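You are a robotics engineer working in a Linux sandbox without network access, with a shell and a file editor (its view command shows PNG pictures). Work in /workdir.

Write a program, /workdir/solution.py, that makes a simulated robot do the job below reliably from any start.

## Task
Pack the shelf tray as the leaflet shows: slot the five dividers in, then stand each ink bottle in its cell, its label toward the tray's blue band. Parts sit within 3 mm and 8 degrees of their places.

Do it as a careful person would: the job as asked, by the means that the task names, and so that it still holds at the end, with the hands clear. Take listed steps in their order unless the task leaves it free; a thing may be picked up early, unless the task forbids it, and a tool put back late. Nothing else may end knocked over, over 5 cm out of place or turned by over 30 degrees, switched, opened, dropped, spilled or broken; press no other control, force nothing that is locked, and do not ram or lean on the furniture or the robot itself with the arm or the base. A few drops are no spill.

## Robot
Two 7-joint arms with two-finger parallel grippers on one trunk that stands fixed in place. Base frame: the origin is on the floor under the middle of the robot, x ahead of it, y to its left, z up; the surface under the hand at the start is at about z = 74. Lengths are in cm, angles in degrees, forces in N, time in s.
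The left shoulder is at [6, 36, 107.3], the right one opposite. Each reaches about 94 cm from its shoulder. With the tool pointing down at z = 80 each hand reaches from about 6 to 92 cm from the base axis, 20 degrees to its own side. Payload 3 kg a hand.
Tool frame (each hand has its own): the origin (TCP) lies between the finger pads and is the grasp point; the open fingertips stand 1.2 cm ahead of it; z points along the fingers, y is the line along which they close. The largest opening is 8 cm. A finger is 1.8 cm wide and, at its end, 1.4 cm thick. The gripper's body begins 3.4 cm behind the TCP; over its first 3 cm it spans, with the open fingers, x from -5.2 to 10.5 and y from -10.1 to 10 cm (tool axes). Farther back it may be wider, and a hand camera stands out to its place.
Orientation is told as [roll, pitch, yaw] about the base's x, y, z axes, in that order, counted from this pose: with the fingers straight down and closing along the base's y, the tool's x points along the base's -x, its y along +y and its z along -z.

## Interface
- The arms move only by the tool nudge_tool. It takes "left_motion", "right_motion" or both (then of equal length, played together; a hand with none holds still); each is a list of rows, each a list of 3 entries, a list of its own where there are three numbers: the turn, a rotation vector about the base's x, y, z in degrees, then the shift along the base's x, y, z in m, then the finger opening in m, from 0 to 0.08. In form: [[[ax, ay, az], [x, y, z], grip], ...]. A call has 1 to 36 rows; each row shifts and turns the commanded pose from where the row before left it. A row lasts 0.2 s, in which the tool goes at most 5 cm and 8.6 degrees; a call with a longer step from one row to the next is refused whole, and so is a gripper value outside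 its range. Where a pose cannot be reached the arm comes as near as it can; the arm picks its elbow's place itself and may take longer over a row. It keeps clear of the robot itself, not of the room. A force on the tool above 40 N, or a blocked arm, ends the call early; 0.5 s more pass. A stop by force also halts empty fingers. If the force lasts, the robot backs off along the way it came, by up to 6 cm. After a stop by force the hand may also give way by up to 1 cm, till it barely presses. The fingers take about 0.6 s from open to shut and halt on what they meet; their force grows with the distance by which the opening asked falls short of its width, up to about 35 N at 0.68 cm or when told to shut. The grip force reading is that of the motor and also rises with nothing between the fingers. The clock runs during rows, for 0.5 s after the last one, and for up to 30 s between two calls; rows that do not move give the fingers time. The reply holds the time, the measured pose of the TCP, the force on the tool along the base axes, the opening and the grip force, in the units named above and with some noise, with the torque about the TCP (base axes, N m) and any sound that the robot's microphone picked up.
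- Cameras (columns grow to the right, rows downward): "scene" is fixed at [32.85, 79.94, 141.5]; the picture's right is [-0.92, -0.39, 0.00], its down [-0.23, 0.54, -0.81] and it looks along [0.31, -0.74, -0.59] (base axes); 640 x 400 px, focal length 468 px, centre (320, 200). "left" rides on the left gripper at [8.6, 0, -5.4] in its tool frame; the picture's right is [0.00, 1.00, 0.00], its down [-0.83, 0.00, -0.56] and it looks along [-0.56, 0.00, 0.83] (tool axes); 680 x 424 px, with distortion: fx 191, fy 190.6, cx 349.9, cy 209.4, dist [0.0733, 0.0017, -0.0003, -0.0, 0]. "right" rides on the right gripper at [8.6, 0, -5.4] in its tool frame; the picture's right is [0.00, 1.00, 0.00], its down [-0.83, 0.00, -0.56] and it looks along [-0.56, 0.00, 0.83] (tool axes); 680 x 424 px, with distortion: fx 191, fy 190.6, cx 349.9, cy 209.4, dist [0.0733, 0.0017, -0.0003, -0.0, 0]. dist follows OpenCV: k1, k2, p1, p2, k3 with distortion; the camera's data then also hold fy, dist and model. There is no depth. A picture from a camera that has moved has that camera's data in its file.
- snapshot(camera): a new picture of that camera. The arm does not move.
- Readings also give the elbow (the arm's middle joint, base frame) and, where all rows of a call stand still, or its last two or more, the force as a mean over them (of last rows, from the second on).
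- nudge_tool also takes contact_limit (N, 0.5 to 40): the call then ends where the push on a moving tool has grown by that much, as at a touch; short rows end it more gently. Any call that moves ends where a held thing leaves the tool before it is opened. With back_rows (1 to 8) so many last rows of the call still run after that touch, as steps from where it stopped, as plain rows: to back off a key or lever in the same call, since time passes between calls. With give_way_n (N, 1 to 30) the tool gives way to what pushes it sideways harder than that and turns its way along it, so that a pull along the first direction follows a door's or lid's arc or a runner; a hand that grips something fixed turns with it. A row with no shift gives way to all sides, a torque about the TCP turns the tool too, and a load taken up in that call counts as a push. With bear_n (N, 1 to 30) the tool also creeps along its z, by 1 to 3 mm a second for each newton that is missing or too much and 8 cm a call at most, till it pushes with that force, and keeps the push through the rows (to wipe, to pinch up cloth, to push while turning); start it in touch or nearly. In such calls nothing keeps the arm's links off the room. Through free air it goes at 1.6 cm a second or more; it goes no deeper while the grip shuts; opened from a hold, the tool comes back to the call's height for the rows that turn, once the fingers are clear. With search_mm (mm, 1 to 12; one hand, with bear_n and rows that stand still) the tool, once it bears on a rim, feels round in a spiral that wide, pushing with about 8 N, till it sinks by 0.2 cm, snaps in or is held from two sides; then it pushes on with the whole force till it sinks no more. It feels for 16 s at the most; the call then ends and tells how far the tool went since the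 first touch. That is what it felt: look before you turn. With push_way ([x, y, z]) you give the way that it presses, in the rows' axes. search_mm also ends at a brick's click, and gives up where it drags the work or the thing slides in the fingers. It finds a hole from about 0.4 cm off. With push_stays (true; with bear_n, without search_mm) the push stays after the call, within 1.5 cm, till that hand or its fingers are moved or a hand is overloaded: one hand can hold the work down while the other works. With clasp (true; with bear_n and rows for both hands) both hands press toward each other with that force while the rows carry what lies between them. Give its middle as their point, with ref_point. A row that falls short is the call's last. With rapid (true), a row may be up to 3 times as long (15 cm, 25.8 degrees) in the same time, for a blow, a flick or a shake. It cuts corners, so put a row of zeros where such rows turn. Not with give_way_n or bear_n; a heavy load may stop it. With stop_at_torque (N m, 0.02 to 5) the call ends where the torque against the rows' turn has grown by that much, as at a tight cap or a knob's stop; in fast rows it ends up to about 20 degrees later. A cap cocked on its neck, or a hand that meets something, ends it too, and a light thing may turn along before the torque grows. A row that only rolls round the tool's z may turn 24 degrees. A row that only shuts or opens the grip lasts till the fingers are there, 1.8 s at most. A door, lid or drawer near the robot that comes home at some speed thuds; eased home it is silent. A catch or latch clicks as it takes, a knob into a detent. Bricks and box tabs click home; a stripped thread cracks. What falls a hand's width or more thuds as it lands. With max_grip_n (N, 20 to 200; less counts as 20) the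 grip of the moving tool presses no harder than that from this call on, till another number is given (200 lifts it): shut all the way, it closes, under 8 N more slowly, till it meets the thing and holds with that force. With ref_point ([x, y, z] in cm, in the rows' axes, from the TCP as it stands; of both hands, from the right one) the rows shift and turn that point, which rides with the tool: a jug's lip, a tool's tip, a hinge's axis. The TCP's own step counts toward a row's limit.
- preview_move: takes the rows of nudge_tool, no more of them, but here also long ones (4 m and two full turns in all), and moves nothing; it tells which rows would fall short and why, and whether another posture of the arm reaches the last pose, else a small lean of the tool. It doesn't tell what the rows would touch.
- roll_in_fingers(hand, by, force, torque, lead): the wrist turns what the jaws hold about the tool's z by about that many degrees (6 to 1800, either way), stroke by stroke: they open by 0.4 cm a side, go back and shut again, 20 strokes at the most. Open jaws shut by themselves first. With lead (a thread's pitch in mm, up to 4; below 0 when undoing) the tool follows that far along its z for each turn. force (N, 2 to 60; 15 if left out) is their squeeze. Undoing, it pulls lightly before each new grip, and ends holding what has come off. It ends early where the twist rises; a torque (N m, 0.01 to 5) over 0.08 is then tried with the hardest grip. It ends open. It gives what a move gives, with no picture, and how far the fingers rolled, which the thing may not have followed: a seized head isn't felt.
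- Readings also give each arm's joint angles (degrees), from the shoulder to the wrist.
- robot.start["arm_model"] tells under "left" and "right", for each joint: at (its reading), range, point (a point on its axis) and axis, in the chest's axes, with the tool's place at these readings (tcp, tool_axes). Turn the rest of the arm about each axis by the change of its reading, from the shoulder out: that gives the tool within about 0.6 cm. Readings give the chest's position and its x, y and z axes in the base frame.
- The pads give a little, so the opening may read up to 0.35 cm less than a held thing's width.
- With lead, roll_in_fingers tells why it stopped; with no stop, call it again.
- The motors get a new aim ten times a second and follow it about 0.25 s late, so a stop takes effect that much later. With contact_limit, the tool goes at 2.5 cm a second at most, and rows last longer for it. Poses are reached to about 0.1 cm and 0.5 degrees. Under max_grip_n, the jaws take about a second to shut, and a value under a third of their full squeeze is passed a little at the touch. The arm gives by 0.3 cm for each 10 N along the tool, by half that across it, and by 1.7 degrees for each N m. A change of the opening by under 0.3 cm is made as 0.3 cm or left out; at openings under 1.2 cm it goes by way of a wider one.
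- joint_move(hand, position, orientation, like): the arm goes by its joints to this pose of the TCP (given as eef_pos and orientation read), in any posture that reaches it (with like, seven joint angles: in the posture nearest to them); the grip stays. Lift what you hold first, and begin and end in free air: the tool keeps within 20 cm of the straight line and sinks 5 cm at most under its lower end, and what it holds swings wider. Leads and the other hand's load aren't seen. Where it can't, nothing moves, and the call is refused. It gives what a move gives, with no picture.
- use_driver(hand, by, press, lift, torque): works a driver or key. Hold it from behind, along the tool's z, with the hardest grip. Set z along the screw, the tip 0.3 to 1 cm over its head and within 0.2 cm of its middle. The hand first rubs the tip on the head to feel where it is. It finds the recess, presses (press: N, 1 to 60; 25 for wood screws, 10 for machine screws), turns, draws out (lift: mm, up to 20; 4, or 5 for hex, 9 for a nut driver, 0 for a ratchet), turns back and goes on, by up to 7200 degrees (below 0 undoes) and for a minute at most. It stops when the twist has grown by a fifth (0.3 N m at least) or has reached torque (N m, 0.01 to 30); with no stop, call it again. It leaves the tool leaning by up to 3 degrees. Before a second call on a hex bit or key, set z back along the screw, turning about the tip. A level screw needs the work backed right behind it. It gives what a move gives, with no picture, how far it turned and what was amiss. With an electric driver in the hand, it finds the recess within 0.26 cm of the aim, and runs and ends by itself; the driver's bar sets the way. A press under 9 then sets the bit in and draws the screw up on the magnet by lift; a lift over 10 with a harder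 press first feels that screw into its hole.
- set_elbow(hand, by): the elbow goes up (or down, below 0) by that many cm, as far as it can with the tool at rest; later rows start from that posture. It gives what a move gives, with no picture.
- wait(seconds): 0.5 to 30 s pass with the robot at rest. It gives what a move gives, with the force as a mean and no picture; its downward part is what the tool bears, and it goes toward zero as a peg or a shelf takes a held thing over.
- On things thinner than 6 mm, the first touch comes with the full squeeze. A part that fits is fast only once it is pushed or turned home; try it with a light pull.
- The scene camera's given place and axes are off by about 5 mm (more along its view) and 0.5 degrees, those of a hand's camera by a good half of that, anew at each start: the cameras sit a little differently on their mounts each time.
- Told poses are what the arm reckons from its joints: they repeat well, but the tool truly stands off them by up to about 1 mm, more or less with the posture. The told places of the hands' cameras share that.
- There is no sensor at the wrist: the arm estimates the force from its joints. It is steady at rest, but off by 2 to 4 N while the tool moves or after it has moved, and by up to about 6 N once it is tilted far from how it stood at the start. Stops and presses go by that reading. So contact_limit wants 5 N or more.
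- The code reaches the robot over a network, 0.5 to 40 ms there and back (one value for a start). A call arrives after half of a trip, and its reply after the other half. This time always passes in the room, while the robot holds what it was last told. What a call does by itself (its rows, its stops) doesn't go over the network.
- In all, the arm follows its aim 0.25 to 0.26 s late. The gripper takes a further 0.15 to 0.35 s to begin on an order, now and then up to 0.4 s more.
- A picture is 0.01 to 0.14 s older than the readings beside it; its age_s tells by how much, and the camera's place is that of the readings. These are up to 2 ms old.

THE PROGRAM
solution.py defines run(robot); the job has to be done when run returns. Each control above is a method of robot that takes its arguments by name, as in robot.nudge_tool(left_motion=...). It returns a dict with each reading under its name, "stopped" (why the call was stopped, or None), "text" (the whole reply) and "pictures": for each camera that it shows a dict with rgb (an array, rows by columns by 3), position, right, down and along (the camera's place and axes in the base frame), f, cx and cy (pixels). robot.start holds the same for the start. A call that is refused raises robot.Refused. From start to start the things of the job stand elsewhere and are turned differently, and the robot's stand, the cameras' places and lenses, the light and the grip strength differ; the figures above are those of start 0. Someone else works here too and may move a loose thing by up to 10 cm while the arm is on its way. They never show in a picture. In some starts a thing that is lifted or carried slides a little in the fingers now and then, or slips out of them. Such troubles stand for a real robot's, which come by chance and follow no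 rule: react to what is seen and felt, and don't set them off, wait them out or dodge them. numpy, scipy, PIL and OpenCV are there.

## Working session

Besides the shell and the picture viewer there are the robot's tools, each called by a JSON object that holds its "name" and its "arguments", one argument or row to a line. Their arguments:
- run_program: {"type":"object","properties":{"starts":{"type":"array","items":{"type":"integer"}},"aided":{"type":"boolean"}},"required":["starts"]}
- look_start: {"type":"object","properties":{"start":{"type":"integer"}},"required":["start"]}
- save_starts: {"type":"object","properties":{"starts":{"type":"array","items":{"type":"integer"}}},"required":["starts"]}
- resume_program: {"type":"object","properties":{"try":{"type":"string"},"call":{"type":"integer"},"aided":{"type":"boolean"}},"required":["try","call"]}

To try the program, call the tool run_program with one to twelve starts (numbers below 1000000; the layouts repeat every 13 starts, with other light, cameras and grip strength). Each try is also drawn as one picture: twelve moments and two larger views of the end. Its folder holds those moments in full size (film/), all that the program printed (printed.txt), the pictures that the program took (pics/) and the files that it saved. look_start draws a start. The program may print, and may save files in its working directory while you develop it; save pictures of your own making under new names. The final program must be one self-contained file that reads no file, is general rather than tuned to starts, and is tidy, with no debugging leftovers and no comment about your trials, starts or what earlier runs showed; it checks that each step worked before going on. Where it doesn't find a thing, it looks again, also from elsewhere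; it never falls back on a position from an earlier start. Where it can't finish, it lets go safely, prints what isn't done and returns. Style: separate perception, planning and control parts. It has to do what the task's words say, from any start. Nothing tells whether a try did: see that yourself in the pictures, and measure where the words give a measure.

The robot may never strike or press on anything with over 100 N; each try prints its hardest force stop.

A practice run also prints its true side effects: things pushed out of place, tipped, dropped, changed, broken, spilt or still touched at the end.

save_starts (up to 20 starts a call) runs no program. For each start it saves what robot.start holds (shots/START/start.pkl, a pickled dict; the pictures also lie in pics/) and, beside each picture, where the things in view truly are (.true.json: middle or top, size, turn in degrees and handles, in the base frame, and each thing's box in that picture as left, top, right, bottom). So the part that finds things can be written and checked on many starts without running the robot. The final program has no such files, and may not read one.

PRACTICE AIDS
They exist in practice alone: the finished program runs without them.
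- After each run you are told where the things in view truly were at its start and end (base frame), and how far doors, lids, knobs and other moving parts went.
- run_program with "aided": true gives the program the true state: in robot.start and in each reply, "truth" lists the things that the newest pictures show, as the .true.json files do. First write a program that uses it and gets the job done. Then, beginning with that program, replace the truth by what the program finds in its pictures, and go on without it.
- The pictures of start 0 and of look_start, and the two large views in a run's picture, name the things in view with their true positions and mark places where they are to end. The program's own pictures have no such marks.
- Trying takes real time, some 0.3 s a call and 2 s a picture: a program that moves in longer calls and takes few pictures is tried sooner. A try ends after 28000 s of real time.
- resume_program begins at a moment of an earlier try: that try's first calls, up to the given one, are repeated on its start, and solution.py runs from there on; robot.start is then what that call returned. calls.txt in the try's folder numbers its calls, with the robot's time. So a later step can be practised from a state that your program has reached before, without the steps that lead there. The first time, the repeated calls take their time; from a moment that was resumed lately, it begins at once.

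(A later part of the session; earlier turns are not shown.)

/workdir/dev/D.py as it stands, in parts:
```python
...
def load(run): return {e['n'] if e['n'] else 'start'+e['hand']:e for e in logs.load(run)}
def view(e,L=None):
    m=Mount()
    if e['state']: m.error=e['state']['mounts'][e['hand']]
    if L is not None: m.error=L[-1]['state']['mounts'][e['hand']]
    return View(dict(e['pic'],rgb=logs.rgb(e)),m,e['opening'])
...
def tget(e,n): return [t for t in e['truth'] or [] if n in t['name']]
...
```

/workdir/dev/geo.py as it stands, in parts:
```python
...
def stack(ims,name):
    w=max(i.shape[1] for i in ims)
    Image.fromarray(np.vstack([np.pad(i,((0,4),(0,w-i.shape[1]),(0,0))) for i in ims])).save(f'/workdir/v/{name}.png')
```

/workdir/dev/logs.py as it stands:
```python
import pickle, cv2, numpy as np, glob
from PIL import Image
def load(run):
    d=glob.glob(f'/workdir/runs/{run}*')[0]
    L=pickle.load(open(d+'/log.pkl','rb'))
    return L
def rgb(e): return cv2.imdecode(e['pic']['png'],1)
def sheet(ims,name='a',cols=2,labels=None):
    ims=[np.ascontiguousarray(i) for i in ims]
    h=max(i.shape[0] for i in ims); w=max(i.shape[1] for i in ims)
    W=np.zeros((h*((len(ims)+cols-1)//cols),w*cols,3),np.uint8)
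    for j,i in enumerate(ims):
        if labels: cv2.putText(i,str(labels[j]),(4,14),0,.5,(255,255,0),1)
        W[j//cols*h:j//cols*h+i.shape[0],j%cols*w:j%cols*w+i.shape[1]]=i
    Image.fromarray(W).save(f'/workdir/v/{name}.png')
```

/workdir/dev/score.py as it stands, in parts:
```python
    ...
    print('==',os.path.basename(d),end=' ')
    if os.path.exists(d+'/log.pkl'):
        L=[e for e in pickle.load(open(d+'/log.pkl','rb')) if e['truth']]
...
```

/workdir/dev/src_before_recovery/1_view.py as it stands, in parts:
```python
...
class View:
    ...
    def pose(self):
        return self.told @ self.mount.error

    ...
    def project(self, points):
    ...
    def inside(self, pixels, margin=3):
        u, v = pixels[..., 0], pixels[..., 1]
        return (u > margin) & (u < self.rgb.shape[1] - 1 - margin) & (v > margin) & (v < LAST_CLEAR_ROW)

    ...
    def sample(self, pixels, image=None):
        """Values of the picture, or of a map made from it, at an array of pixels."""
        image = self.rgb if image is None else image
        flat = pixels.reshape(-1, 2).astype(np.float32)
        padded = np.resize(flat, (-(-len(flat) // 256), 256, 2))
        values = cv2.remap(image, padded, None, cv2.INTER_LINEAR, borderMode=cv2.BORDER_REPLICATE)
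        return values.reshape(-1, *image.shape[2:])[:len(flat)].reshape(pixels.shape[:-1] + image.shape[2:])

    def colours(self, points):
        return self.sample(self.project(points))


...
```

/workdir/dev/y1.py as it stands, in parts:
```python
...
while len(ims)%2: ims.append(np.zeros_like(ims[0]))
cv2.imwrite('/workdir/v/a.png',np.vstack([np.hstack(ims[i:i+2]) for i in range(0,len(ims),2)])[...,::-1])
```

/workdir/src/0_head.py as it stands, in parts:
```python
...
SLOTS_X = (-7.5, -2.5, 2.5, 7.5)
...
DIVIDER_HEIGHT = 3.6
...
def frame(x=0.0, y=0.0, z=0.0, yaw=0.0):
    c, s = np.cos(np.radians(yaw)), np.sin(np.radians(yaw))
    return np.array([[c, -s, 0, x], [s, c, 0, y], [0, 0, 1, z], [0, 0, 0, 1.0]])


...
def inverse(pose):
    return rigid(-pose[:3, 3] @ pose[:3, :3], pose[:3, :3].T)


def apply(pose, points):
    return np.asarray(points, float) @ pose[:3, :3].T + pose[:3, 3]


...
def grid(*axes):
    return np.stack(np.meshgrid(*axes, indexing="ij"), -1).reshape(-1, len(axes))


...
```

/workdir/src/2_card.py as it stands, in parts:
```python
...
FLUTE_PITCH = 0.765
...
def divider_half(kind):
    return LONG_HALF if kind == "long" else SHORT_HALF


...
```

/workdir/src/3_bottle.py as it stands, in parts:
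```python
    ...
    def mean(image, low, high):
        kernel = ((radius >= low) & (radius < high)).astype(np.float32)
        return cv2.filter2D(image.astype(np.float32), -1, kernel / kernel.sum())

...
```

```bash
cd /workdir; cat src/1_view.py src/2_card.py
```

```text
# ======================================================================================
# Perception: pictures
# ======================================================================================

CAMERA_MOUNT = rigid([8.6, 0.0, -5.4], turn([0, -34.208, 0]) @ turn([0, 0, 90]))
LAST_CLEAR_ROW = 362        # below it a hand's camera sees the gripper's body
# Each colour's hue, half its range, and the least saturation that sets it apart from grey and card.
HUES = {"red": (355.0, 12.0, 0.12), "orange": (19.0, 7.0, 0.22), "green": (138.0, 25.0, 0.06),
        "blue": (229.0, 10.0, 0.06), "purple": (280.0, 20.0, 0.06)}


@dataclass
class Block:
    """A box with rounded upright edges; half is measured to the outside."""
    pose: np.ndarray
    half: tuple
    radius: float = 0.0

    def entry(self, starts, ends):
        """The share of each straight way at which it enters the block; 1 or more if it doesn't."""
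        back = inverse(self.pose)
        starts = apply(back, starts)
        way = apply(back, ends) - starts
        way = np.where(np.abs(way) < 1e-9, 1e-9, way)
        a, b = (-np.array(self.half) - starts) / way, (np.array(self.half) - starts) / way
        enter, leave = np.minimum(a, b).max(-1), np.maximum(a, b).min(-1)
        return np.where((enter < leave) & (leave > 0), enter, 1.0)

    def surface(self, step):
        """Points all over its faces."""
        points = grid(*(span(-half, half, step) for half in self.half))
        points = points[np.isclose(np.abs(points), self.half).any(1)]
        core = np.clip(points[:, :2], self.radius - np.array(self.half[:2]), np.array(self.half[:2]) - self.radius)
        out = points[:, :2] - core
        points[:, :2] = core + out * np.minimum(1, self.radius / (np.linalg.norm(out, axis=1, keepdims=True) + 1e-9))
        return apply(self.pose, points)

    def distance(self, points):
        q = np.abs(apply(inverse(self.pose), points)) - self.half
        side = q[..., :2] + self.radius
        flat = np.linalg.norm(np.maximum(side, 0), axis=-1) + np.minimum(side.max(-1), 0) - self.radius
        both = np.stack([flat, q[..., 2]], -1)
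        return np.linalg.norm(np.maximum(both, 0), axis=-1) + np.minimum(both.max(-1), 0)


def finger_blocks(tool, opening):
    blocks = []
    for side in (-1, 1):
        blocks.append(Block(tool @ frame(0, side * (opening / 2 + 0.7), 0.1), (1.05, 0.85, 1.25)))
        blocks.append(Block(tool @ frame(0, side * (opening / 2 + 1.6), -2.3), (1.25, 1.3, 1.3)))
    return blocks


class Mount:
    """How far a hand's camera truly sits from where it is told to be."""

    def __init__(self):
        self.error = np.eye(4)


class View:
    """One picture of a hand's camera, balanced so that the table top is neutral and of brightness 1."""

    def __init__(self, picture, mount, opening):
        u, _, v = np.linalg.svd(np.array([picture[k] for k in ("right", "down", "along")], float).T)
        self.told = rigid(picture["position"], u @ v)
        self.tool = self.told @ inverse(CAMERA_MOUNT)
        self.mount, self.opening = mount, opening
        self.focal = np.array([picture["f"], picture.get("fy", picture["f"])], float)
        self.centre = np.array([picture["cx"], picture["cy"]], float)
        self.lens = np.array(picture.get("dist", np.zeros(5)), float)
        self.rgb = self._balanced(np.asarray(picture["rgb"], np.float32))
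        self.fingers = finger_blocks(self.tool, opening)

    @staticmethod
    def _balanced(rgb):
        pixels = rgb[:LAST_CLEAR_ROW:4, ::4].reshape(-1, 3) + 1
        light = pixels.mean(1)
        grey = (np.ptp(pixels, axis=1) < 0.3 * light) & (light > 0.3 * np.percentile(light, 90))
        pixels = pixels[grey] if grey.sum() > 100 else pixels
        warmth = pixels[:, 0] / pixels[:, 2]
        return rgb / np.median(pixels[warmth <= np.percentile(warmth, 60)], axis=0)

    def from_tool(self):
        """The same picture with the tool's frame in place of the base frame."""
        view = copy.copy(self)
        view.told, view.tool, view.fingers = CAMERA_MOUNT, np.eye(4), finger_blocks(np.eye(4), self.opening)
        return view

    @property
    def pose(self):
        return self.told @ self.mount.error

    @property
    def eye(self):
        return self.pose[:3, 3]

    def project(self, points):
        q = apply(inverse(self.pose), points)
        depth = np.maximum(q[..., 2], 1e-3 + 0.2 * np.hypot(q[..., 0], q[..., 1]))
        x, y = q[..., 0] / depth, q[..., 1] / depth
        k1, k2, p1, p2, k3 = self.lens
        r = x * x + y * y
        grow = 1 + r * (k1 + r * (k2 + r * k3))
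        bent = (x * grow + 2 * p1 * x * y + p2 * (r + 2 * x * x), y * grow + p1 * (r + 2 * y * y) + 2 * p2 * x * y)
        return np.stack(bent, -1) * self.focal + self.centre

    def rays(self, pixels):
        """Unit vectors from the eye through a list of pixels."""
        matrix = np.array([[self.focal[0], 0, self.centre[0]], [0, self.focal[1], self.centre[1]], [0, 0, 1]])
        flat = cv2.undistortPoints(np.reshape(pixels, (-1, 1, 2)).astype(float), matrix, self.lens)[:, 0]
        rays = np.column_stack([flat, np.ones(len(flat))]) @ self.pose[:3, :3].T
        return rays / np.linalg.norm(rays, axis=1, keepdims=True)

    def inside(self, pixels, margin=3):
        u, v = pixels[..., 0], pixels[..., 1]
        return (u > margin) & (u < self.rgb.shape[1] - 1 - margin) & (v > margin) & (v < LAST_CLEAR_ROW)

    def sees(self, points, blocks=()):
        seen = self.inside(self.project(points))
        for block in [*self.fingers, *blocks]:
            seen &= block.entry(self.eye, points) >= 1
        return seen

    def sample(self, pixels, image=None):
        """Values of the picture, or of a map made from it, at an array of pixels."""
        image = self.rgb if image is None else image
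        flat = pixels.reshape(-1, 2).astype(np.float32)
        padded = np.resize(flat, (-(-len(flat) // 256), 256, 2))
        values = cv2.remap(image, padded, None, cv2.INTER_LINEAR, borderMode=cv2.BORDER_REPLICATE)
        return values.reshape(-1, *image.shape[2:])[:len(flat)].reshape(pixels.shape[:-1] + image.shape[2:])

    def colours(self, points):
        return self.sample(self.project(points))


def hue_of(rgb):
    """Hue in degrees and saturation of an array of colours."""
    hsv = cv2.cvtColor(np.ascontiguousarray(rgb, np.float32).reshape(1, -1, 3), cv2.COLOR_RGB2HSV)
    return hsv[0, :, 0].reshape(rgb.shape[:-1]), hsv[0, :, 1].reshape(rgb.shape[:-1])


def ramp(value, low, high):
    return np.clip((value - low) / (high - low), 0, 1)


def likeness(rgb, colour, faint=0.12):
    """From 0 to 1: how well each pixel fits a named colour."""
    hue, saturation = hue_of(rgb)
    middle, width, least = HUES[colour]
    value, faint = rgb.max(-1), max(faint, least)
    return (ramp(np.abs(wrap(hue - middle)), width + 4, width)
            * ramp(saturation * value / (value + 0.08), faint, 2 * faint))


@dataclass
class Marks:
    """Points of a model, each with the line in one picture on which it was found."""
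    view: View
    points: np.ndarray
    pixels: np.ndarray
    normals: np.ndarray
    sigma: np.ndarray

    def misses(self, pose):
        return ((self.view.project(apply(pose, self.points)) - self.pixels) * self.normals).sum(1) / self.sigma


@dataclass
class Fit:
    pose: np.ndarray
    share: float        # of the model's marks in sight, how many agree
    count: int          # how many are in sight


def solve(misses, start, spread, rounds=4):
    """Robust least squares; spread tells how far each unknown is expected to lie from zero."""
    x, spread = np.array(start, float), np.asarray(spread, float)
    for _ in range(rounds):
        r = misses(x)
        slope = np.stack([(misses(x + step) - r) / 1e-3 for step in 1e-3 * np.eye(len(x))], 1)
        weight = 1 / (1 + (r / 2.5) ** 2)
        normal = slope.T @ (slope * weight[:, None]) + np.diag(spread ** -2.0)
        x -= np.linalg.solve(normal, slope.T @ (weight * r) + x / spread ** 2)
    return x


def shifted(pose, x):
    """A pose moved in its own axes, by x, y and yaw or by three shifts and a rotation vector."""
    return pose @ (frame(x[0], x[1], 0, x[2]) if len(x) == 3 else rigid(x[:3], turn(x[3:])))


# ======================================================================================
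# Perception: the tray and the dividers, by the flutes that show on their cut edges
# ======================================================================================

FLUTE_PITCH = 0.765
FLUTES_ASIDE = (-0.08, -0.075)      # the pattern lies off the middle of the card


def strips_along(a, b, pieces):
    """Straight pieces of a cut edge, as rows of middle and half-length vector."""
    a, b = np.array(a, float), np.array(b, float)
    return [(a + (b - a) * (k + 0.5) / pieces, (b - a) / pieces / 2 * 0.86) for k in range(pieces)]


def rim_strips():
    x, y = TRAY_HALF - CARD / 2
    strips = [strip for side in (-1, 1) for strip in strips_along((-x, side * y, 0), (x, side * y, 0), 5)
              + strips_along((side * x, -y, 0), (side * x, y, 0), 2)]
    return moved_strips(frame(*FLUTES_ASIDE, TRAY_HEIGHT), np.array(strips))


def top_strips(long):
    x = 12.5 if long else 5.0
    return np.array(strips_along((-x, 0, DIVIDER_HEIGHT), (x, 0, DIVIDER_HEIGHT), 5 if long else 2))


def moved_strips(pose, strips):
    return np.stack([apply(pose, strips[:, 0]), strips[:, 1] @ pose[:3, :3].T], 1)


def flute_marks(view, pose, strips, search, blocks=()):
    """Finds each strip's chequered pattern sideways of its place. Also counts the strips that should show."""
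    along = np.linspace(-1, 1, 49)
    aside = np.arange(-search - 0.3, search + 0.301, 0.04)
    length = np.linalg.norm(strips[:, 1], axis=1)
    normal = np.cross([0, 0, 1], strips[:, 1]) / length[:, None]
    line = strips[:, None, 0] + along[None, :, None] * strips[:, None, 1]
    seen = view.sees(apply(pose, line) + [0, 0, 0.05], blocks)
    patch = view.colours(apply(pose, line[:, None] + aside[None, :, None, None] * normal[:, None, None]))
    red = patch[..., 0]
    contrast = red / (red.mean((1, 2), keepdims=True) + 0.15)
    weight = ndimage.gaussian_filter1d(seen * 1.0, 2, axis=1, mode="constant") * seen
    weight /= weight.sum(1, keepdims=True) + 1e-9
    contrast -= (contrast * weight[:, None]).sum(2, keepdims=True)

    def amplitude(pitch):
        wave = np.exp(2j * np.pi * along * length[:, None] / pitch) * weight
        return np.abs((contrast * wave[:, None]).sum(2))

    strength = amplitude(FLUTE_PITCH)
    clutter = (amplitude(FLUTE_PITCH * 1.6) + amplitude(FLUTE_PITCH * 0.7)) / 2
    strength = ndimage.gaussian_filter1d(strength, 2.0, axis=1)
    rows = np.arange(len(strips))
    best = strength[:, 6:-6].argmax(1) + 6
    low, peak, high = (strength[rows, best + k] for k in (-1, 0, 1))
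    offset = aside[best] + 0.04 * np.clip((high - low) / (2 * (2 * peak - low - high) + 1e-9), -1, 1)
    middle = (line * weight[..., None]).sum(1)
    found_at = apply(pose, middle + offset[:, None] * normal)
    pixels = view.project(found_at)
    way = view.project(found_at + 0.1 * (strips[:, 1] / length[:, None]) @ pose[:3, :3].T) - pixels
    normals = way[:, ::-1] * [1, -1] / (np.linalg.norm(way, axis=1, keepdims=True) + 1e-9)
    across = np.abs(((view.project(found_at + 0.1 * normal @ pose[:3, :3].T) - pixels) * normals).sum(1))
    expected = (seen.mean(1) > 0.55) & (np.minimum(across, np.linalg.norm(way, axis=1)) > 0.55)
    clutter = ndimage.uniform_filter1d(clutter, 7, axis=1)[rows, best]
    found = (seen.mean(1) > 0.55) & (peak > 0.008) & (peak > 2.5 * clutter) & (peak >= np.maximum(low, high))
    sigma = 0.12 + 0.6 * clutter / (peak + 1e-9) + 0.01 * across * 10
    marks = Marks(view, middle[found], pixels[found], normals[found], sigma[found])
    return marks, (found | expected).sum()


def fit_strips(views, pose, strips, blocks=(), searches=(0.8, 0.3), spread=(1.0, 1.0, 5.0)):
    """Slides a thing on the table until its cut edges lie on the flutes that the views show."""
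    x = np.zeros(3)
    for search in searches:
        hits = [flute_marks(view, shifted(pose, x), strips, search, blocks) for view in views]

        def misses(x):
            return np.concatenate([marks.misses(shifted(pose, x)) for marks, _ in hits])

        x = solve(misses, x, spread, rounds=6)
    count = sum(count for _, count in hits)
    return Fit(shifted(pose, x), (np.abs(misses(x)) < 5).sum() / max(2, count), count)


def calibrate(views, pose, strips, blocks=()):
    """Finds the error of one camera's mount, and the tray's pose, from views taken with the hand turned."""
    mount = views[0].mount
    x = np.zeros(9)

    def misses(x):
        mount.error = shifted(np.eye(4), x[3:])
        return np.concatenate([marks.misses(shifted(pose, x[:3])) for marks in hits])

    for search in (1.0, 0.5, 0.25):
        hits = [flute_marks(view, shifted(pose, x[:3]), strips, search, blocks)[0] for view in views]
        x = solve(misses, x, (1, 1, 3, 0.3, 0.3, 0.3, 0.3, 0.3, 0.3), rounds=6)
        agreeing = (np.abs(misses(x)) < 4).sum()
    return Fit(shifted(pose, x[:3]), agreeing / (len(views) * len(strips)), agreeing)


def divider_half(kind):
    return LONG_HALF if kind == "long" else SHORT_HALF


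def divider_blocks(pose, kind):
    half = divider_half(kind)
    return [Block(pose @ frame(z=DIVIDER_HEIGHT / 2), (half - EAR_LENGTH, CARD / 2, DIVIDER_HEIGHT / 2)),
            Block(pose @ frame(z=DIVIDER_HEIGHT - EAR_HEIGHT / 2), (half, CARD / 2, EAR_HEIGHT / 2))]


@dataclass
class Hold:
    """A part's pose in the tool's frame, where the camera can't follow it."""
    pose: np.ndarray

    def measure(self, views):
        return True


class DividerHold(Hold):
    """Follows a divider in the fingers by the pattern on its top edge, which the camera sees end on."""

    def __init__(self, view, kind, pose):
        self.first = self.pose = pose
        half = divider_half(kind)
        edge = grid(np.arange(-half, half, 0.06), (0,), (DIVIDER_HEIGHT,))
        self.edge = apply(self.pose, edge)
        distance = np.linalg.norm(self.edge - CAMERA_MOUNT[:3, 3], axis=1)
        self.usable = view.inside(view.project(apply(view.tool, self.edge)), 8) & (np.abs(self.edge[:, 0]) > 1.8) & (distance < 15)
        self.pattern = self._pattern(view, self.edge)

    def _pattern(self, view, edges):
        across = cv2.blur(view.rgb[..., 0], (3, 1))
        light = np.log(view.sample(view.project(apply(view.tool, edges)), across) + 0.1)
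        light = np.clip(light - ndimage.gaussian_filter1d(light, 8, axis=-1), -0.5, 0.5)[..., self.usable]
        return light / (np.linalg.norm(light, axis=-1, keepdims=True) + 1e-9)

    def measure(self, views):
        """Updates the divider's pose in the tool's frame; tells whether the pictures showed it."""
        def slide(x):
            return rigid([x[0], 0, x[1]], turn([0, x[2], 0]))

        def match(tries):
            edges = np.array([apply(slide(x), self.edge) for x in tries])
            alike = np.mean([self._pattern(view, edges) @ self.pattern for view in views], axis=0)
            return alike - 0.03 * np.linalg.norm(tries / [0.5, 0.5, 5], axis=1)

        best = np.zeros(3)
        if match(best[None])[0] < 0.9:
            for scale in (1.0, 0.25, 0.06):
                tries = best + scale * grid(np.linspace(-0.9, 0.9, 13), np.linspace(-0.9, 0.9, 13), np.linspace(-12, 12, 17))
                best = tries[match(tries).argmax()]
        shown = match(best[None])[0] > 0.6
        if shown:
            self.pose = slide(best) @ self.first
        return shown
```

```bash
cd /workdir/dev; cat > y3.py <<'E'
from D import *
# rectified top edges from the pictures taken just after gripping
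rows=[];data=[]
for d in sorted(glob.glob('/workdir/runs/01[0-4]*')):
    if not os.path.exists(d+'/log.pkl'): continue
    L=load(os.path.basename(d))
    for n,e in L.items():
        if e['kind']=='snap' and e['tag'].endswith('take') and e['opening']<0.6 and e['truth'] and n+1 in L and L[n+1]['state']['hold'] is not None:
            v=view(e); hold=L[n+1]['state']['hold']; part=[p for p in L[n+1]['state']['parts'] if p['held']]
            if not part: continue
            kind=part[0]['kind']; pose=v.tool@hold
            t=min(tget(e,kind+' div'),key=lambda t:np.linalg.norm(np.array(t['centre'])-pose[:3,3]),default=None)
            if t is None: continue
            err=apply(inverse(pose),t['centre'])[0]*np.sign(hold[0,0])
            data.append((os.path.basename(d),n,kind,hold,err))
pickle.dump(data,open('grips.pkl','wb')); print(len(data))
import random; random.seed(1)
sel=[x for x in data if abs(x[4])>0.4]+random.sample([x for x in data if x[2]=='short'],11)+random.sample([x for x in data if x[2]=='long'],6)
for run,n,kind,hold,err in sel:
    v=view(load(run)[n]); xs=np.arange(0,11,0.0125); ys=np.arange(-0.55,0.55,0.02)
    s=np.sign(hold[0,0]); x0=apply(inverse(hold),[0,0,0])[0]
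    pts=np.stack([np.repeat((x0+s*xs)[None],len(ys),0),np.repeat(ys[:,None],len(xs),1),np.full((len(ys),len(xs)),3.6)],-1)
    im=np.clip(v.colours(apply(v.tool@hold,pts))*200,0,255).astype(np.uint8).copy()
    for f in ([5.7,-5.7] if kind=='short' else SLOTS_X):
        u=int(((f-x0)*s)/0.0125); cv2.line(im,(u,0),(u,8),(255,0,0),2); u=int(((f-x0)*s+err)/0.0125); cv2.line(im,(u,47),(u,55),(0,255,0),2)
    cv2.putText(im,f'{run[1:3]}_{run[9:]} {n} {kind} {err:.2f}',(2,12),0,0.4,(255,255,0),1); rows.append(np.pad(im,((0,3),(0,0),(0,0))))
cv2.imwrite('/workdir/v/a.png',np.vstack(rows)[...,::-1])
print(np.round([x[4] for x in data],2))
E
python y3.py
```

```text
51
[ 0.07  0.02  0.08  0.05  0.07  0.02 -0.05 -0.02  0.27  0.1   0.15  0.14  0.01  0.13  0.08  0.06  0.07  0.06  0.11  0.06  0.1  -0.05  0.03 -0.04  0.03 -0.15 -0.19 -0.21 -0.16 -0.01 -0.   -0.07 -0.04
 -0.03  0.13 -0.03 -0.01  0.01  0.01  0.09  0.14 -0.3  -0.98 -0.   -1.15 -0.04 -1.21  0.   -0.01  0.02  0.05]
```

View /workdir/v/a.png

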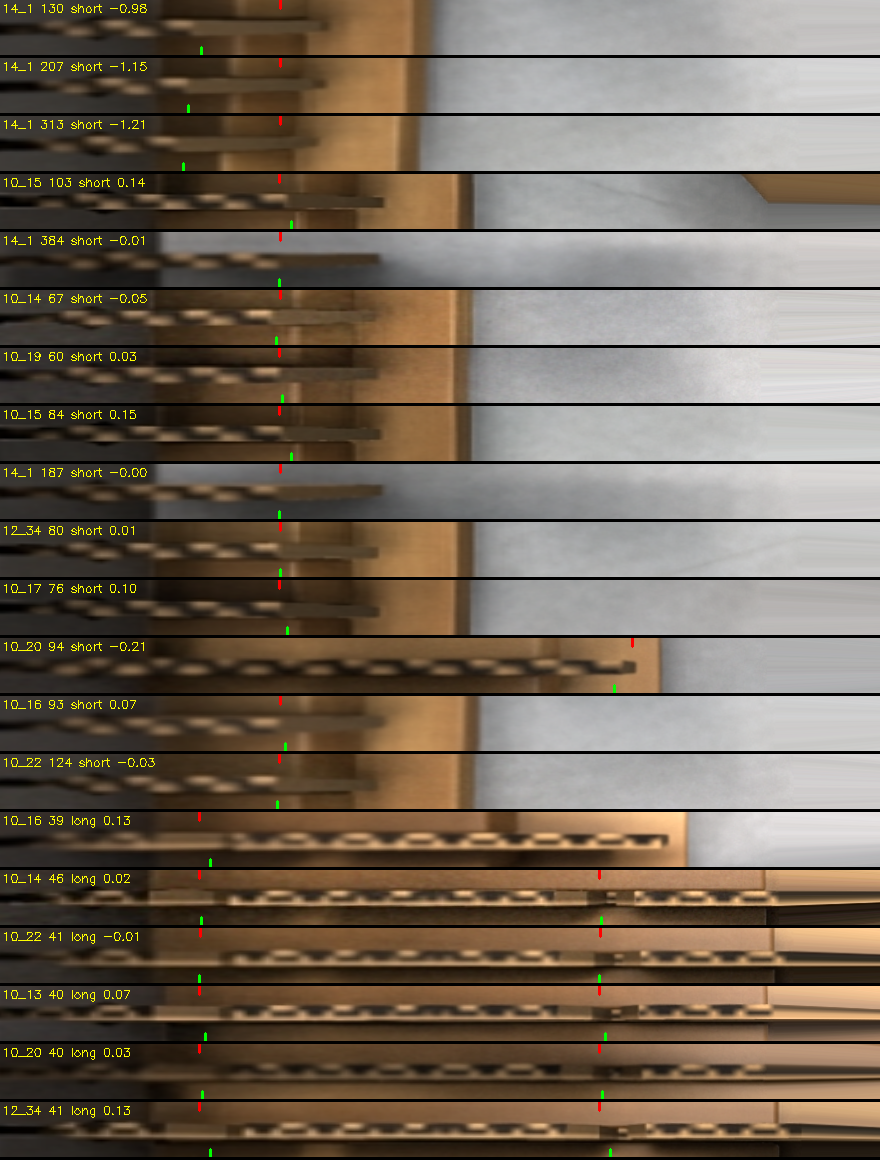

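```bash
cd /workdir/dev; cat > y4.py <<'E'
from D import *
SLOT_MOUTH=0.9
def flutes_shift(view, kind, pose):
    half = divider_half(kind)
    xs, ys = np.arange(-half - 3, half + 3, 0.04), np.arange(-0.26, 0.27, 0.02)
    points = apply(pose, grid(xs, ys, (DIVIDER_HEIGHT,))).reshape(len(xs), len(ys), 3)
    pixels = view.project(apply(view.tool, points))
    usable = view.inside(pixels, 8).all(1) & (points[:, 0, 0] > 1.6)
    light = np.log(view.sample(pixels)[..., 0] + 0.1)
    step = light[:, 6:] - light[:, :-6]
    step = np.abs(step - ndimage.uniform_filter1d(step, round(FLUTE_PITCH / 0.04), axis=0))
    chequer = ndimage.uniform_filter1d(step, 3, axis=1)[usable].max(1)
    chequer = np.clip(chequer / np.percentile(chequer, 92), 0, 1) - THR
    shifts = np.arange(-2.4, 2.41, 0.04)
    x = np.abs(xs[usable] - shifts[:, None])
    fluted = (x < half) & ((kind == "short") | (np.abs(x[..., None] - SLOTS_X).min(-1) > SLOT_MOUTH / 2))
    score = fluted @ chequer * 0.04
    return shifts, score
data=pickle.load(open('grips.pkl','rb')); C={}
vs=[view(C.setdefault(r,None) or C.__setitem__(r,load(r)) or C[r]) if 0 else None for r,*_ in data]
vs=[]
for r,n,*_ in data:
    if r not in C or C[r] is None: C={r:load(r)}
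    vs.append(view(C[r][n]))
for THR in (0.3,0.4,0.5):
  print('THR',THR)
  res=[]
  for (run,n,kind,hold,err),v in zip(data,vs):
    s=np.sign(hold[0,0]); out=[]
    for off in (0,-0.6,0.6,-1.2,1.2):
        sh,sc=flutes_shift(v,kind,hold@frame(off*s))
        b=sh[sc.argmax()]*s; out.append(b+off-err)
        if off==0: gain=sc.max()-sc[np.abs(sh)<0.21].max()
    res.append((kind=='long',hold[0,3]*s*s,gain,err,*out))
  res=np.array(res)
  for lg in (0,1):
    r=res[res[:,0]==lg]; print('long',lg,'bias',np.median(r[:,4:]).round(2),'bad',(np.abs(r[:,4:])>0.3).sum(0),'of',len(r)); 
  if THR==0.4: print(res[np.argsort(res[:,0]*100+res[:,1])])
E
python y4.py
```

```text
THR 0.3
long 0 bias 0.19 bad [8 8 8 8 8] of 38
long 1 bias -0.11 bad [0 0 0 0 0] of 13
THR 0.4
long 0 bias -0.05 bad [3 3 3 3 3] of 38
long 1 bias -0.11 bad [0 0 0 0 0] of 13
[[ 0.   -2.2   0.    0.1  -0.1  -0.1  -0.1  -0.1  -0.1 ]
 [ 0.   -2.2   0.    0.15 -0.15 -0.15 -0.15 -0.15 -0.15]
 [ 0.   -2.2   0.    0.14 -0.06 -0.06 -0.06 -0.06 -0.06]
 [ 0.   -2.2   0.    0.08 -0.16 -0.16 -0.16 -0.16 -0.16]
 [ 0.   -2.2   0.   -0.03  0.03  0.03  0.03  0.03  0.03]
 [ 0.   -2.2   0.   -0.03 -0.05 -0.05 -0.05 -0.05 -0.05]
 [ 0.   -2.2   0.    0.1   0.18  0.18  0.18 -0.1   0.18]
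 [ 0.   -2.2   0.    0.05 -0.13 -0.13 -0.13 -0.13 -0.13]
 [ 0.   -2.2   0.    0.01  0.15  0.15  0.15  0.15  0.15]
 [ 0.   -2.2   0.    0.03 -0.03 -0.07 -0.03 -0.07 -0.03]
 [ 0.   -2.2   0.    0.06 -0.02 -0.02 -0.02 -0.02 -0.02]
 [ 0.   -2.2   0.    0.07 -0.03 -0.03 -0.03 -0.03 -0.03]
 [ 0.   -2.2   0.   -0.04  0.04  0.04  0.04  0.04  0.04]
 [ 0.   -2.2   0.    0.02 -0.06 -0.06 -0.06 -0.06 -0.06]
 [ 0.   -2.2   0.   -0.02 -0.14 -0.14  0.02 -0.14  0.02]
 [ 0.   -2.2   0.    0.   -0.04 -0.04 -0.04 -0.04 -0.04]
 [ 0.   -2.2   0.   -0.   -0.08 -0.08 -0.08 -0.08 -0.08]
 [ 0.   -2.2   0.12 -0.98  0.06  0.06  0.06  0.06  0.1 ]
 [ 0.   -2.2   0.   -0.04 -0.12 -0.12 -0.12 -0.12 -0.12]
 [ 0.   -2.2   0.09 -1.15  0.19  0.19  0.19  0.15  0.19]
 [ 0.   -2.2   0.09 -1.21  0.65  0.65  0.65  0.65  0.69]
 [ 0.   -2.2   0.    0.02 -0.06 -0.06 -0.06 -0.06 -0.06]
 [ 0.   -2.2   0.   -0.01 -0.07 -0.07 -0.07 -0.07 -0.07]
 [ 0.   -2.2   0.    0.01 -0.05 -0.05 -0.05 -0.05 -0.05]
 [ 0.   -2.2   0.    0.06 -0.06 -0.06 -0.06 -0.06 -0.06]
 [ 0.   -2.2   0.    0.06 -0.18 -0.18 -0.18 -0.18 -0.18]
 [ 0.   -2.2   0.   -0.05  0.09  0.09  0.09  0.09  0.09]
 [ 0.   -2.2   0.    0.07 -0.11 -0.11 -0.11 -0.15 -0.11]
 [ 0.   -2.2   0.    0.01 -0.05 -0.05 -0.05 -0.05 -0.05]
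 [ 0.   -2.2   0.    0.08 -0.12 -0.12 -0.12 -0.12 -0.12]
 [ 0.   -2.2   0.   -0.16  0.24  0.24  0.24 -0.04  0.24]
 [ 0.   -2.2   0.   -0.15 -0.05 -0.05 -0.05 -0.05 -0.05]
 [ 0.   -2.2   0.   -0.01 -0.11 -0.11 -0.07 -0.11 -0.07]
 [ 0.    2.2   0.   -0.19  0.27  0.27  0.27  0.27  0.27]
 [ 0.    2.2   0.   -0.21  0.37  0.37  0.37  0.37  0.37]
 [ 0.    2.2   0.02 -0.    0.4   0.4   0.4   0.4   0.4 ]
 [ 0.    2.79  0.   -0.04 -0.04 -0.04 -0.04 -0.04 -0.04]
 [ 0.    2.79  0.   -0.07  0.19  0.19  0.19  0.19  0.19]
 [ 1.   -5.    0.    0.13 -0.21 -0.21 -0.21 -0.21 -0.21]
 [ 1.   -5.    0.    0.11  0.01  0.01  0.01  0.01  0.01]
 [ 1.    0.    0.08 -0.3  -0.14 -0.14 -0.14 -0.14 -0.14]
 [ 1.    0.    0.   -0.01 -0.07 -0.07 -0.07 -0.07 -0.07]
 [ 1.    0.    0.   -0.05 -0.11 -0.11 -0.11 -0.11 -0.11]
 [ 1.   -0.    0.    0.27 -0.19 -0.19 -0.19 -0.19 -0.19]
 [ 1.   -0.    0.    0.02 -0.18 -0.18 -0.18 -0.18 -0.18]
 [ 1.   -0.    0.    0.07 -0.11 -0.11 -0.11 -0.11 -0.11]
 [ 1.    0.    0.    0.09 -0.13 -0.13 -0.13 -0.13 -0.13]
 [ 1.    0.    0.    0.13 -0.13 -0.13 -0.13 -0.13 -0.13]
 [ 1.    0.    0.    0.05 -0.05 -0.05 -0.05 -0.05 -0.05]
 [ 1.    0.    0.    0.14 -0.1  -0.1  -0.1  -0.1  -0.1 ]
 [ 1.    5.    0.    0.03 -0.07 -0.07 -0.07 -0.07 -0.07]]
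THR 0.5
long 0 bias -0.09 bad [1 1 2 1 2] of 38
long 1 bias -0.11 bad [0 0 0 0 0] of 13
```

```bash
cd /workdir/dev; cat > y5.py <<'E'
from D import *
data=pickle.load(open('grips.pkl','rb')); C={}; vs=[]
for r,n,*_ in data:
    if r not in C: C={r:load(r)}
    vs.append(view(C[r][n]))
rows=[]
order=sorted(range(len(data)),key=lambda i:(data[i][2],round(data[i][3][0,3])))
for i in order:
    (run,n,kind,hold,err),view_=data[i],vs[i]
    s=np.sign(hold[0,0]); hold=hold@frame(err*s)
    if s<0: hold=hold@frame(yaw=180)
    xs, ys = np.arange(-4, 14.5, 0.02), np.arange(-0.26, 0.27, 0.02)
    points = apply(hold, grid(xs, ys, (DIVIDER_HEIGHT,))).reshape(len(xs), len(ys), 3)
    pixels = view_.project(apply(view_.tool, points))
    usable = view_.inside(pixels, 8).all(1) & (points[:, 0, 0] > 1.6)
    light = np.log(view_.sample(pixels)[..., 0] + 0.1)
    step = light[:, 6:] - light[:, :-6]
    step = step - ndimage.uniform_filter1d(step, 38, axis=0)
    k=np.abs(step[usable]).mean(0).argmax(); p=step[:,k]*usable; p=p/np.abs(p).max()
    im=np.repeat(np.clip(128+127*p,0,255)[None].astype(np.uint8),14,0); im=np.dstack([im]*3).copy()
    for f in ([5.7] if kind=='short' else [-2.5,2.5,7.5,13.2]): u=int((f+4)/0.02); cv2.line(im,(u,0),(u,4),(255,0,0),1)
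    cv2.putText(im,f'{ys[k+3]:.2f} {err:.2f}',(2,11),0,0.35,(255,255,0),1)
    rows.append(np.pad(im,((0,2),(0,0),(0,0))))
cv2.imwrite('/workdir/v/a.png',np.vstack(rows)[...,::-1])
E
python y5.py
```

```text
(no output)
```

View /workdir/v/a.png

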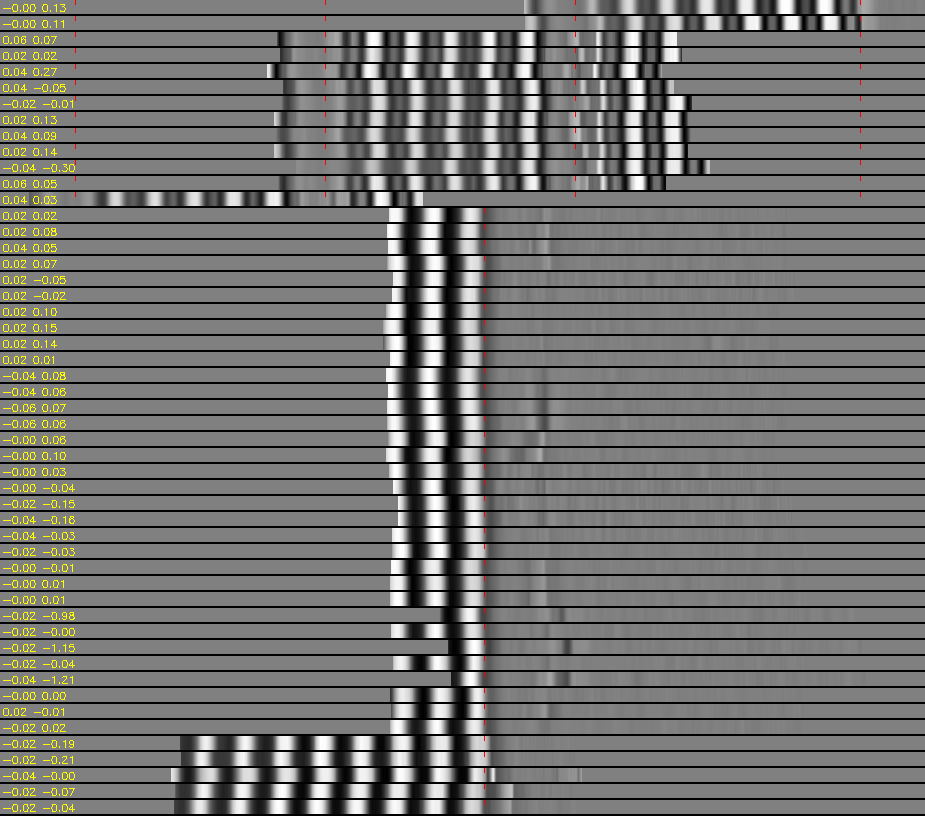

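```bash
cd /workdir/dev; sed -i 's|chequer = np.clip(chequer / np.percentile(chequer, 92), 0, 1) - THR|chequer = np.minimum(chequer / ndimage.uniform_filter1d(chequer, 15).max(), 1) - THR|; s|for THR in (0.3,0.4,0.5)|for THR in (0.4,0.45,0.5,0.55)|; s|if THR==0.4: print(res.*|print(np.sort(res[:,4]))|' y4.py; python y4.py; sed -n 1,200p ../src/3_bottle.py
```

```text
THR 0.4
long 0 bias 0.06 bad [4 4 4 4 4] of 38
long 1 bias -0.11 bad [0 0 0 0 0] of 13
[-0.21 -0.19 -0.18 -0.16 -0.14 -0.13 -0.13 -0.13 -0.12 -0.11 -0.11 -0.11 -0.1  -0.08 -0.07 -0.07 -0.07 -0.07 -0.06 -0.05 -0.05 -0.04 -0.03 -0.02 -0.02  0.01  0.01  0.03  0.04  0.06  0.06  0.06  0.06
  0.08  0.09  0.09  0.1   0.12  0.15  0.15  0.17  0.18  0.18  0.19  0.23  0.23  0.24  0.35  0.37  0.4   0.55]
THR 0.45
long 0 bias -0.05 bad [2 2 2 2 2] of 38
long 1 bias -0.11 bad [0 0 0 0 0] of 13
[-0.21 -0.19 -0.18 -0.18 -0.16 -0.15 -0.14 -0.14 -0.14 -0.13 -0.13 -0.13 -0.12 -0.12 -0.11 -0.11 -0.11 -0.11 -0.11 -0.1  -0.1  -0.1  -0.08 -0.07 -0.07 -0.07 -0.06 -0.06 -0.06 -0.06 -0.05 -0.05 -0.05
 -0.05 -0.05 -0.04 -0.03 -0.03 -0.02 -0.01  0.01  0.03  0.04  0.08  0.09  0.15  0.19  0.24  0.27  0.36  0.37]
THR 0.5
long 0 bias -0.07 bad [1 1 1 1 1] of 38
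long 1 bias -0.11 bad [0 0 0 0 0] of 13
[-0.21 -0.19 -0.18 -0.18 -0.16 -0.15 -0.15 -0.14 -0.14 -0.14 -0.13 -0.13 -0.13 -0.12 -0.12 -0.12 -0.11 -0.11 -0.11 -0.11 -0.1  -0.1  -0.1  -0.1  -0.1  -0.09 -0.08 -0.08 -0.07 -0.07 -0.07 -0.07 -0.07
 -0.07 -0.06 -0.06 -0.06 -0.05 -0.05 -0.05 -0.05 -0.05 -0.05 -0.04 -0.04 -0.01 -0.01  0.01  0.25  0.27  0.36]
THR 0.55
long 0 bias -0.09 bad [1 1 1 1 1] of 38
long 1 bias -0.11 bad [0 0 0 0 0] of 13
[-0.21 -0.2  -0.19 -0.18 -0.18 -0.18 -0.17 -0.15 -0.15 -0.14 -0.14 -0.13 -0.13 -0.12 -0.12 -0.12 -0.11 -0.11 -0.11 -0.11 -0.11 -0.1  -0.1  -0.1  -0.1  -0.1  -0.1  -0.09 -0.09 -0.09 -0.08 -0.08 -0.08
 -0.07 -0.07 -0.07 -0.07 -0.07 -0.06 -0.06 -0.05 -0.05 -0.05 -0.05 -0.04 -0.01 -0.01  0.01  0.25  0.27  0.32]


# ======================================================================================
# Perception: the bottles, by their coloured outlines, cap tops and labels
# ======================================================================================

BODY_ROUNDING = 0.5
DISC_RADIUS = 0.98
EDGE_INSET = 0.7        # pixels by which a glossy thing's colour ends short of its outline
LABEL_LOW, LABEL_HIGH = 2.16, 4.41
MIRRORING = ("green", "purple")     # glass that mirrors brown card changes its hue, but still steps toward it


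def bottle_blocks(pose):
    cap = (BOTTLE_HEIGHT - SHOULDER_HEIGHT) / 2
    return [Block(pose @ frame(z=SHOULDER_HEIGHT / 2), (BOTTLE_HALF, BOTTLE_HALF, SHOULDER_HEIGHT / 2), BODY_ROUNDING),
            Block(pose @ frame(z=SHOULDER_HEIGHT + cap), (CAP_RADIUS, CAP_RADIUS, cap), CAP_RADIUS)]


def disc_outline():
    outs = np.array([frame(yaw=yaw)[:3, 0] for yaw in range(0, 360, 36)])
    return np.array([DISC_RADIUS * outs + [0, 0, BOTTLE_HEIGHT], np.cross([0, 0, 1], outs), outs])


def bottle_outline(eye, labelled):
    """Where the colour ends for an eye in the bottle's frame: points, their tangents and outward ways."""
    half = np.array([BOTTLE_HALF, BOTTLE_HALF, SHOULDER_HEIGHT / 2]) - BODY_ROUNDING
    axes, rows = np.eye(3), []
    for k in range(3):
        for a, b in grid((-1, 1), (-1, 1))[..., None] * axes[[k - 1, k - 2]]:
            middle = (a + b) * half + [0, 0, SHOULDER_HEIGHT / 2]
            out = np.cross(axes[k], middle - eye)
            out *= np.sign(out @ (a + b)) / np.linalg.norm(out)
            if min(out @ a, out @ b) > -0.05:
                rows += [(middle + t * half * axes[k] + BODY_ROUNDING * out, axes[k], out)
                         for t in (-0.9, -0.45, 0, 0.45, 0.9)]
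    if eye[2] - BOTTLE_HEIGHT > 0.3 * np.linalg.norm(eye[:2]):
        rows += list(disc_outline().transpose(1, 0, 2))
    if labelled and -eye[1] - BOTTLE_HALF > 0.3 * np.linalg.norm(eye[::2] - [0, LABEL_HIGH]):
        for x in (-1.3, 0, 1.3):
            rows += [((x, -BOTTLE_HALF, LABEL_LOW), axes[0], axes[2]), ((x, -BOTTLE_HALF, LABEL_HIGH), axes[0], -axes[2])]
    return np.array(rows).reshape(-1, 3, 3).transpose(1, 0, 2)


def edge_marks(view, colour, pose, outline, search, blocks=()):
    """Finds where a colour ends, up to search cm from each point of an outline. Also counts those in sight."""
    points, tangents, outs = outline
    placed = apply(pose, points)
    seen = view.sees(placed, blocks)
    if not seen.any():
        return Marks(view, np.zeros((0, 3)), np.zeros((0, 2)), np.zeros((0, 2)), np.zeros(0)), 0
    points, placed = points[seen], placed[seen]
    pixels = view.project(placed)
    way = view.project(placed + 0.05 * tangents[seen] @ pose[:3, :3].T) - pixels
    normals = way[:, ::-1] * [1, -1] / (np.linalg.norm(way, axis=1, keepdims=True) + 1e-9)
    normals *= np.sign(((view.project(placed + 0.05 * outs[seen] @ pose[:3, :3].T) - pixels) * normals).sum(1))[:, None]
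    reach = max(2.0, search * view.focal[0] / np.linalg.norm(placed - view.eye, axis=1).mean())
    steps = np.arange(-np.ceil(reach) - 3, np.ceil(reach) + 3.1, 0.5)
    line = pixels[:, None] + steps[None, :, None] * normals[:, None]
    rgb = sum(view.sample(line + k * (normals[:, ::-1] * [1, -1])[:, None]) for k in (-1, 0, 1)) / 3
    like = likeness(ndimage.uniform_filter1d(rgb, 3, axis=1), colour, faint=0.06)
    tint = rgb - rgb.mean(-1, keepdims=True)
    across = tint[:, :-10] - tint[:, 10:]
    across /= np.linalg.norm(across, axis=-1, keepdims=True) + 1e-6
    fall = ((tint[:, 3:-7] - tint[:, 7:-3]) * across).sum(-1)
    inner = np.maximum(like[:, :-10], like[:, 2:-8])
    if colour in MIRRORING:
        inner = np.maximum(inner, ramp(np.abs(wrap(hue_of(across + 1)[0] - HUES[colour][0])), 45, 30))
    gate = inner * (1 - 0.9 * like[:, 10:])
    crest = (fall[:, 1:-1] >= np.maximum(fall[:, :-2], fall[:, 2:])) * (fall * gate)[:, 1:-1]
    best = (crest * np.exp(-0.5 * (steps[6:-6] / reach) ** 2)).argmax(1) + 1
    rows = np.arange(len(points))
    low, peak, high = (fall[rows, best + k] for k in (-1, 0, 1))
    offset = steps[best + 5] + 0.5 * np.clip((high - low) / (2 * (2 * peak - low - high) + 1e-9), -1, 1)
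    found = (crest[rows, best - 1] > 0.015) & (gate[rows, best] > 0.3)
    marks = Marks(view, points[found], (pixels + (offset[:, None] + EDGE_INSET) * normals)[found], normals[found],
                  0.25 + 0.02 / peak[found])
    return marks, len(points)


def own_cap(pose):
    return Block(pose @ frame(z=6.7), (1.3, 1.3, 1.0))


def fit_outline(views, colour, outline, place, spread, blocks=(), searches=(0.8, 0.4, 0.2)):
    """Fits the pose place(x) to the views; outline(view, pose) gives the points at which the colour ends."""
    x = np.zeros(len(spread))
    for search in searches:
        pose = place(x)
        hits = [edge_marks(view, colour, pose, outline(view, pose), search, [own_cap(pose), *blocks]) for view in views]

        def misses(x):
            pose = place(x)
            return np.concatenate([marks.misses(pose) for marks, _ in hits])

        x = solve(misses, x, spread)
    count = sum(count for _, count in hits)
    return Fit(place(x), (np.abs(misses(x)) < 3).sum() / max(12, count), count)


def fit_bottle(views, colour, pose, spread, blocks=(), labelled=False, searches=(0.8, 0.4, 0.2)):
    """Fits a bottle near a pose: on its level if spread has three entries, freely if it has six."""
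    def outline(view, pose):
        return bottle_outline(apply(inverse(pose), view.eye), labelled)

    middle = frame(z=BOTTLE_HEIGHT / 2)
    return fit_outline(views, colour, outline, lambda x: shifted(pose @ middle, x) @ inverse(middle), spread, blocks, searches)


def bottle_filling(view, colour, pose, blocks=()):
    """How much of a bottle's coloured surface is in sight, and how well the picture fits there."""
    band = grid((-1.2, 0, 1.2), (-BOTTLE_HALF,), (1.3, 4.9))
    points = np.vstack([apply(frame(yaw=yaw), band) for yaw in (0, 90, 180, 270)]
                       + [grid((-1.55, 1.55), (-1.55, 1.55), (SHOULDER_HEIGHT,)), grid((-0.4, 0.4), (-0.4, 0.4), (BOTTLE_HEIGHT,))])
    normals = np.repeat([[0, -1, 0], [1, 0, 0], [0, 1, 0], [-1, 0, 0], [0, 0, 1]], [6, 6, 6, 6, 8], axis=0)
    rays = apply(inverse(pose), view.eye) - points
    placed = apply(pose, points)
    seen = ((rays * normals).sum(1) > 0.25 * np.linalg.norm(rays, axis=1)) & view.sees(
        placed, [own_cap(pose), *blocks])
    return seen.sum() / 14, likeness(view.colours(placed), colour)[seen].sum() / max(1, seen.sum())


def label_evidence(view, colour, pose, blocks=()):
    """For each of the four faces, from -y round by +x: above 0 where the label shows, below 0 where it doesn't."""
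    evidence = np.zeros(4)
    for k in range(4):
        face = pose @ frame(yaw=90 * k)
        label = apply(face, grid(np.linspace(-1.2, 1.2, 5), (-BOTTLE_HALF,), (2.6, 3.0, 3.4, 3.8, 4.1)))
        ray = view.eye - label[12]
        slant, distance = -face[:3, 1] @ ray / np.linalg.norm(ray), np.linalg.norm(ray)
        seen = view.sees(label, blocks)
        if slant < 0.2 or seen.sum() < 6:
            continue
        rgb = view.colours(label)[seen]
        coloured = likeness(rgb, colour).mean()
        pale = ((hue_of(rgb)[1] < 0.25) & (rgb.max(-1) > 0.25)).mean()
        weight = seen.mean() * ramp(slant, 0.15, 0.45) * min(1.0, (25 / distance) ** 2)
        evidence[k] = weight * (ramp(coloured, 0.35, 0.15) * ramp(pale, 0.3, 0.6) - ramp(coloured, 0.5, 0.8))
    return evidence


def cap_tops(view, step=0.2):
    """Guesses at standing bottles: coloured discs in dark rings, at the height of a cap. Rows of colour, x, y."""
    xs, ys = (np.arange(c - 32, c + 32, step) for c in view.eye[:2])
    plane = grid(xs, ys, [TABLE_Z + BOTTLE_HEIGHT]).reshape(len(xs), len(ys), 3)
    pixels = view.project(plane)
    rgb = view.sample(pixels)
    rise = view.eye[2] - plane[0, 0, 2]
    usable = view.inside(pixels, 6) & (np.linalg.norm(plane - view.eye, axis=-1) < 2.6 * rise)
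    radius = np.linalg.norm(grid(*[np.arange(-8, 9) * step] * 2), axis=1).reshape(17, 17)

    def mean(image, low, high):
        kernel = ((radius >= low) & (radius < high)).astype(np.float32)
        return cv2.filter2D(image.astype(np.float32), -1, kernel / kernel.sum())

    value = rgb.max(-1)
    dark = ramp(mean(value, 1.15, 1.4) / (mean(value, 0, 0.85) + 0.01), 0.95, 0.45)
    guesses = []
    for colour in COLOURS:
        score = mean(likeness(rgb, colour), 0, 0.85) * dark * usable
        peaks = np.argwhere((score > 0.35) & (score == ndimage.maximum_filter(score, 15)))
        guesses += [(score[i, j], colour, xs[i], ys[j]) for i, j in peaks]
    return [guess[1:] for guess in sorted(guesses, reverse=True)[:24]]


def fit_standing(views, colour, pose, blocks=()):
    """The best fit of an upright bottle near a pose; its yaw is only known to a quarter turn."""
    fits = [fit_bottle(views, colour, pose @ frame(yaw=yaw), (1, 1, 30), blocks) for yaw in (0, 30, 60)]
    return max(fits, key=lambda fit: fit.share)


class BottleHold(Hold):
    """Follows a bottle in the fingers by its outline as the camera saw it at the grasp."""

    def __init__(self, view, colour, pose, labelled):
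        self.colour = colour
        self.first = self.pose = inverse(view.tool) @ pose
        points, tangents, outs = outline = bottle_outline(apply(inverse(pose), view.eye), labelled)
        marks, _ = edge_marks(view, colour, pose, outline, 0.2, [own_cap(pose)])
        found = (points[:, None] == marks.points).all(2).any(1)
        ahead = Marks(view, marks.points + 0.1 * outs[found], marks.pixels, marks.normals, marks.sigma)
        off = 0.1 * marks.misses(pose) / (marks.misses(pose) - ahead.misses(pose))
        self.outline = np.array([marks.points + off[:, None] * outs[found], tangents[found], outs[found]])[:, np.abs(off) < 0.2]

    def measure(self, views):
        """Updates the bottle's pose in the tool's frame; tells whether the pictures showed it."""
        def place(x):
            return rigid([x[0], 0, x[1]], turn([0, x[2], 0])) @ self.first @ frame(yaw=x[3])

        views = [view.from_tool() for view in views]
        fits = [fit_outline(views, self.colour, lambda *_: self.outline, place, spread, (), searches)
                for spread, searches in (((0.03, 0.03, 0.3, 0.4), (0.1,)), ((0.1, 0.1, 1.5, 1.5), (0.3, 0.2, 0.1)),
                                         ((0.4, 0.4, 6.0, 6.0), (1.0, 0.6, 0.3, 0.15)))]
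        best = max(zip(fits, (0.12, 0.08, 0.0)), key=lambda pair: pair[0].share + pair[1])[0]
        if best.share > 0.4:
            self.pose = best.pose
        return best.share > 0.4
```

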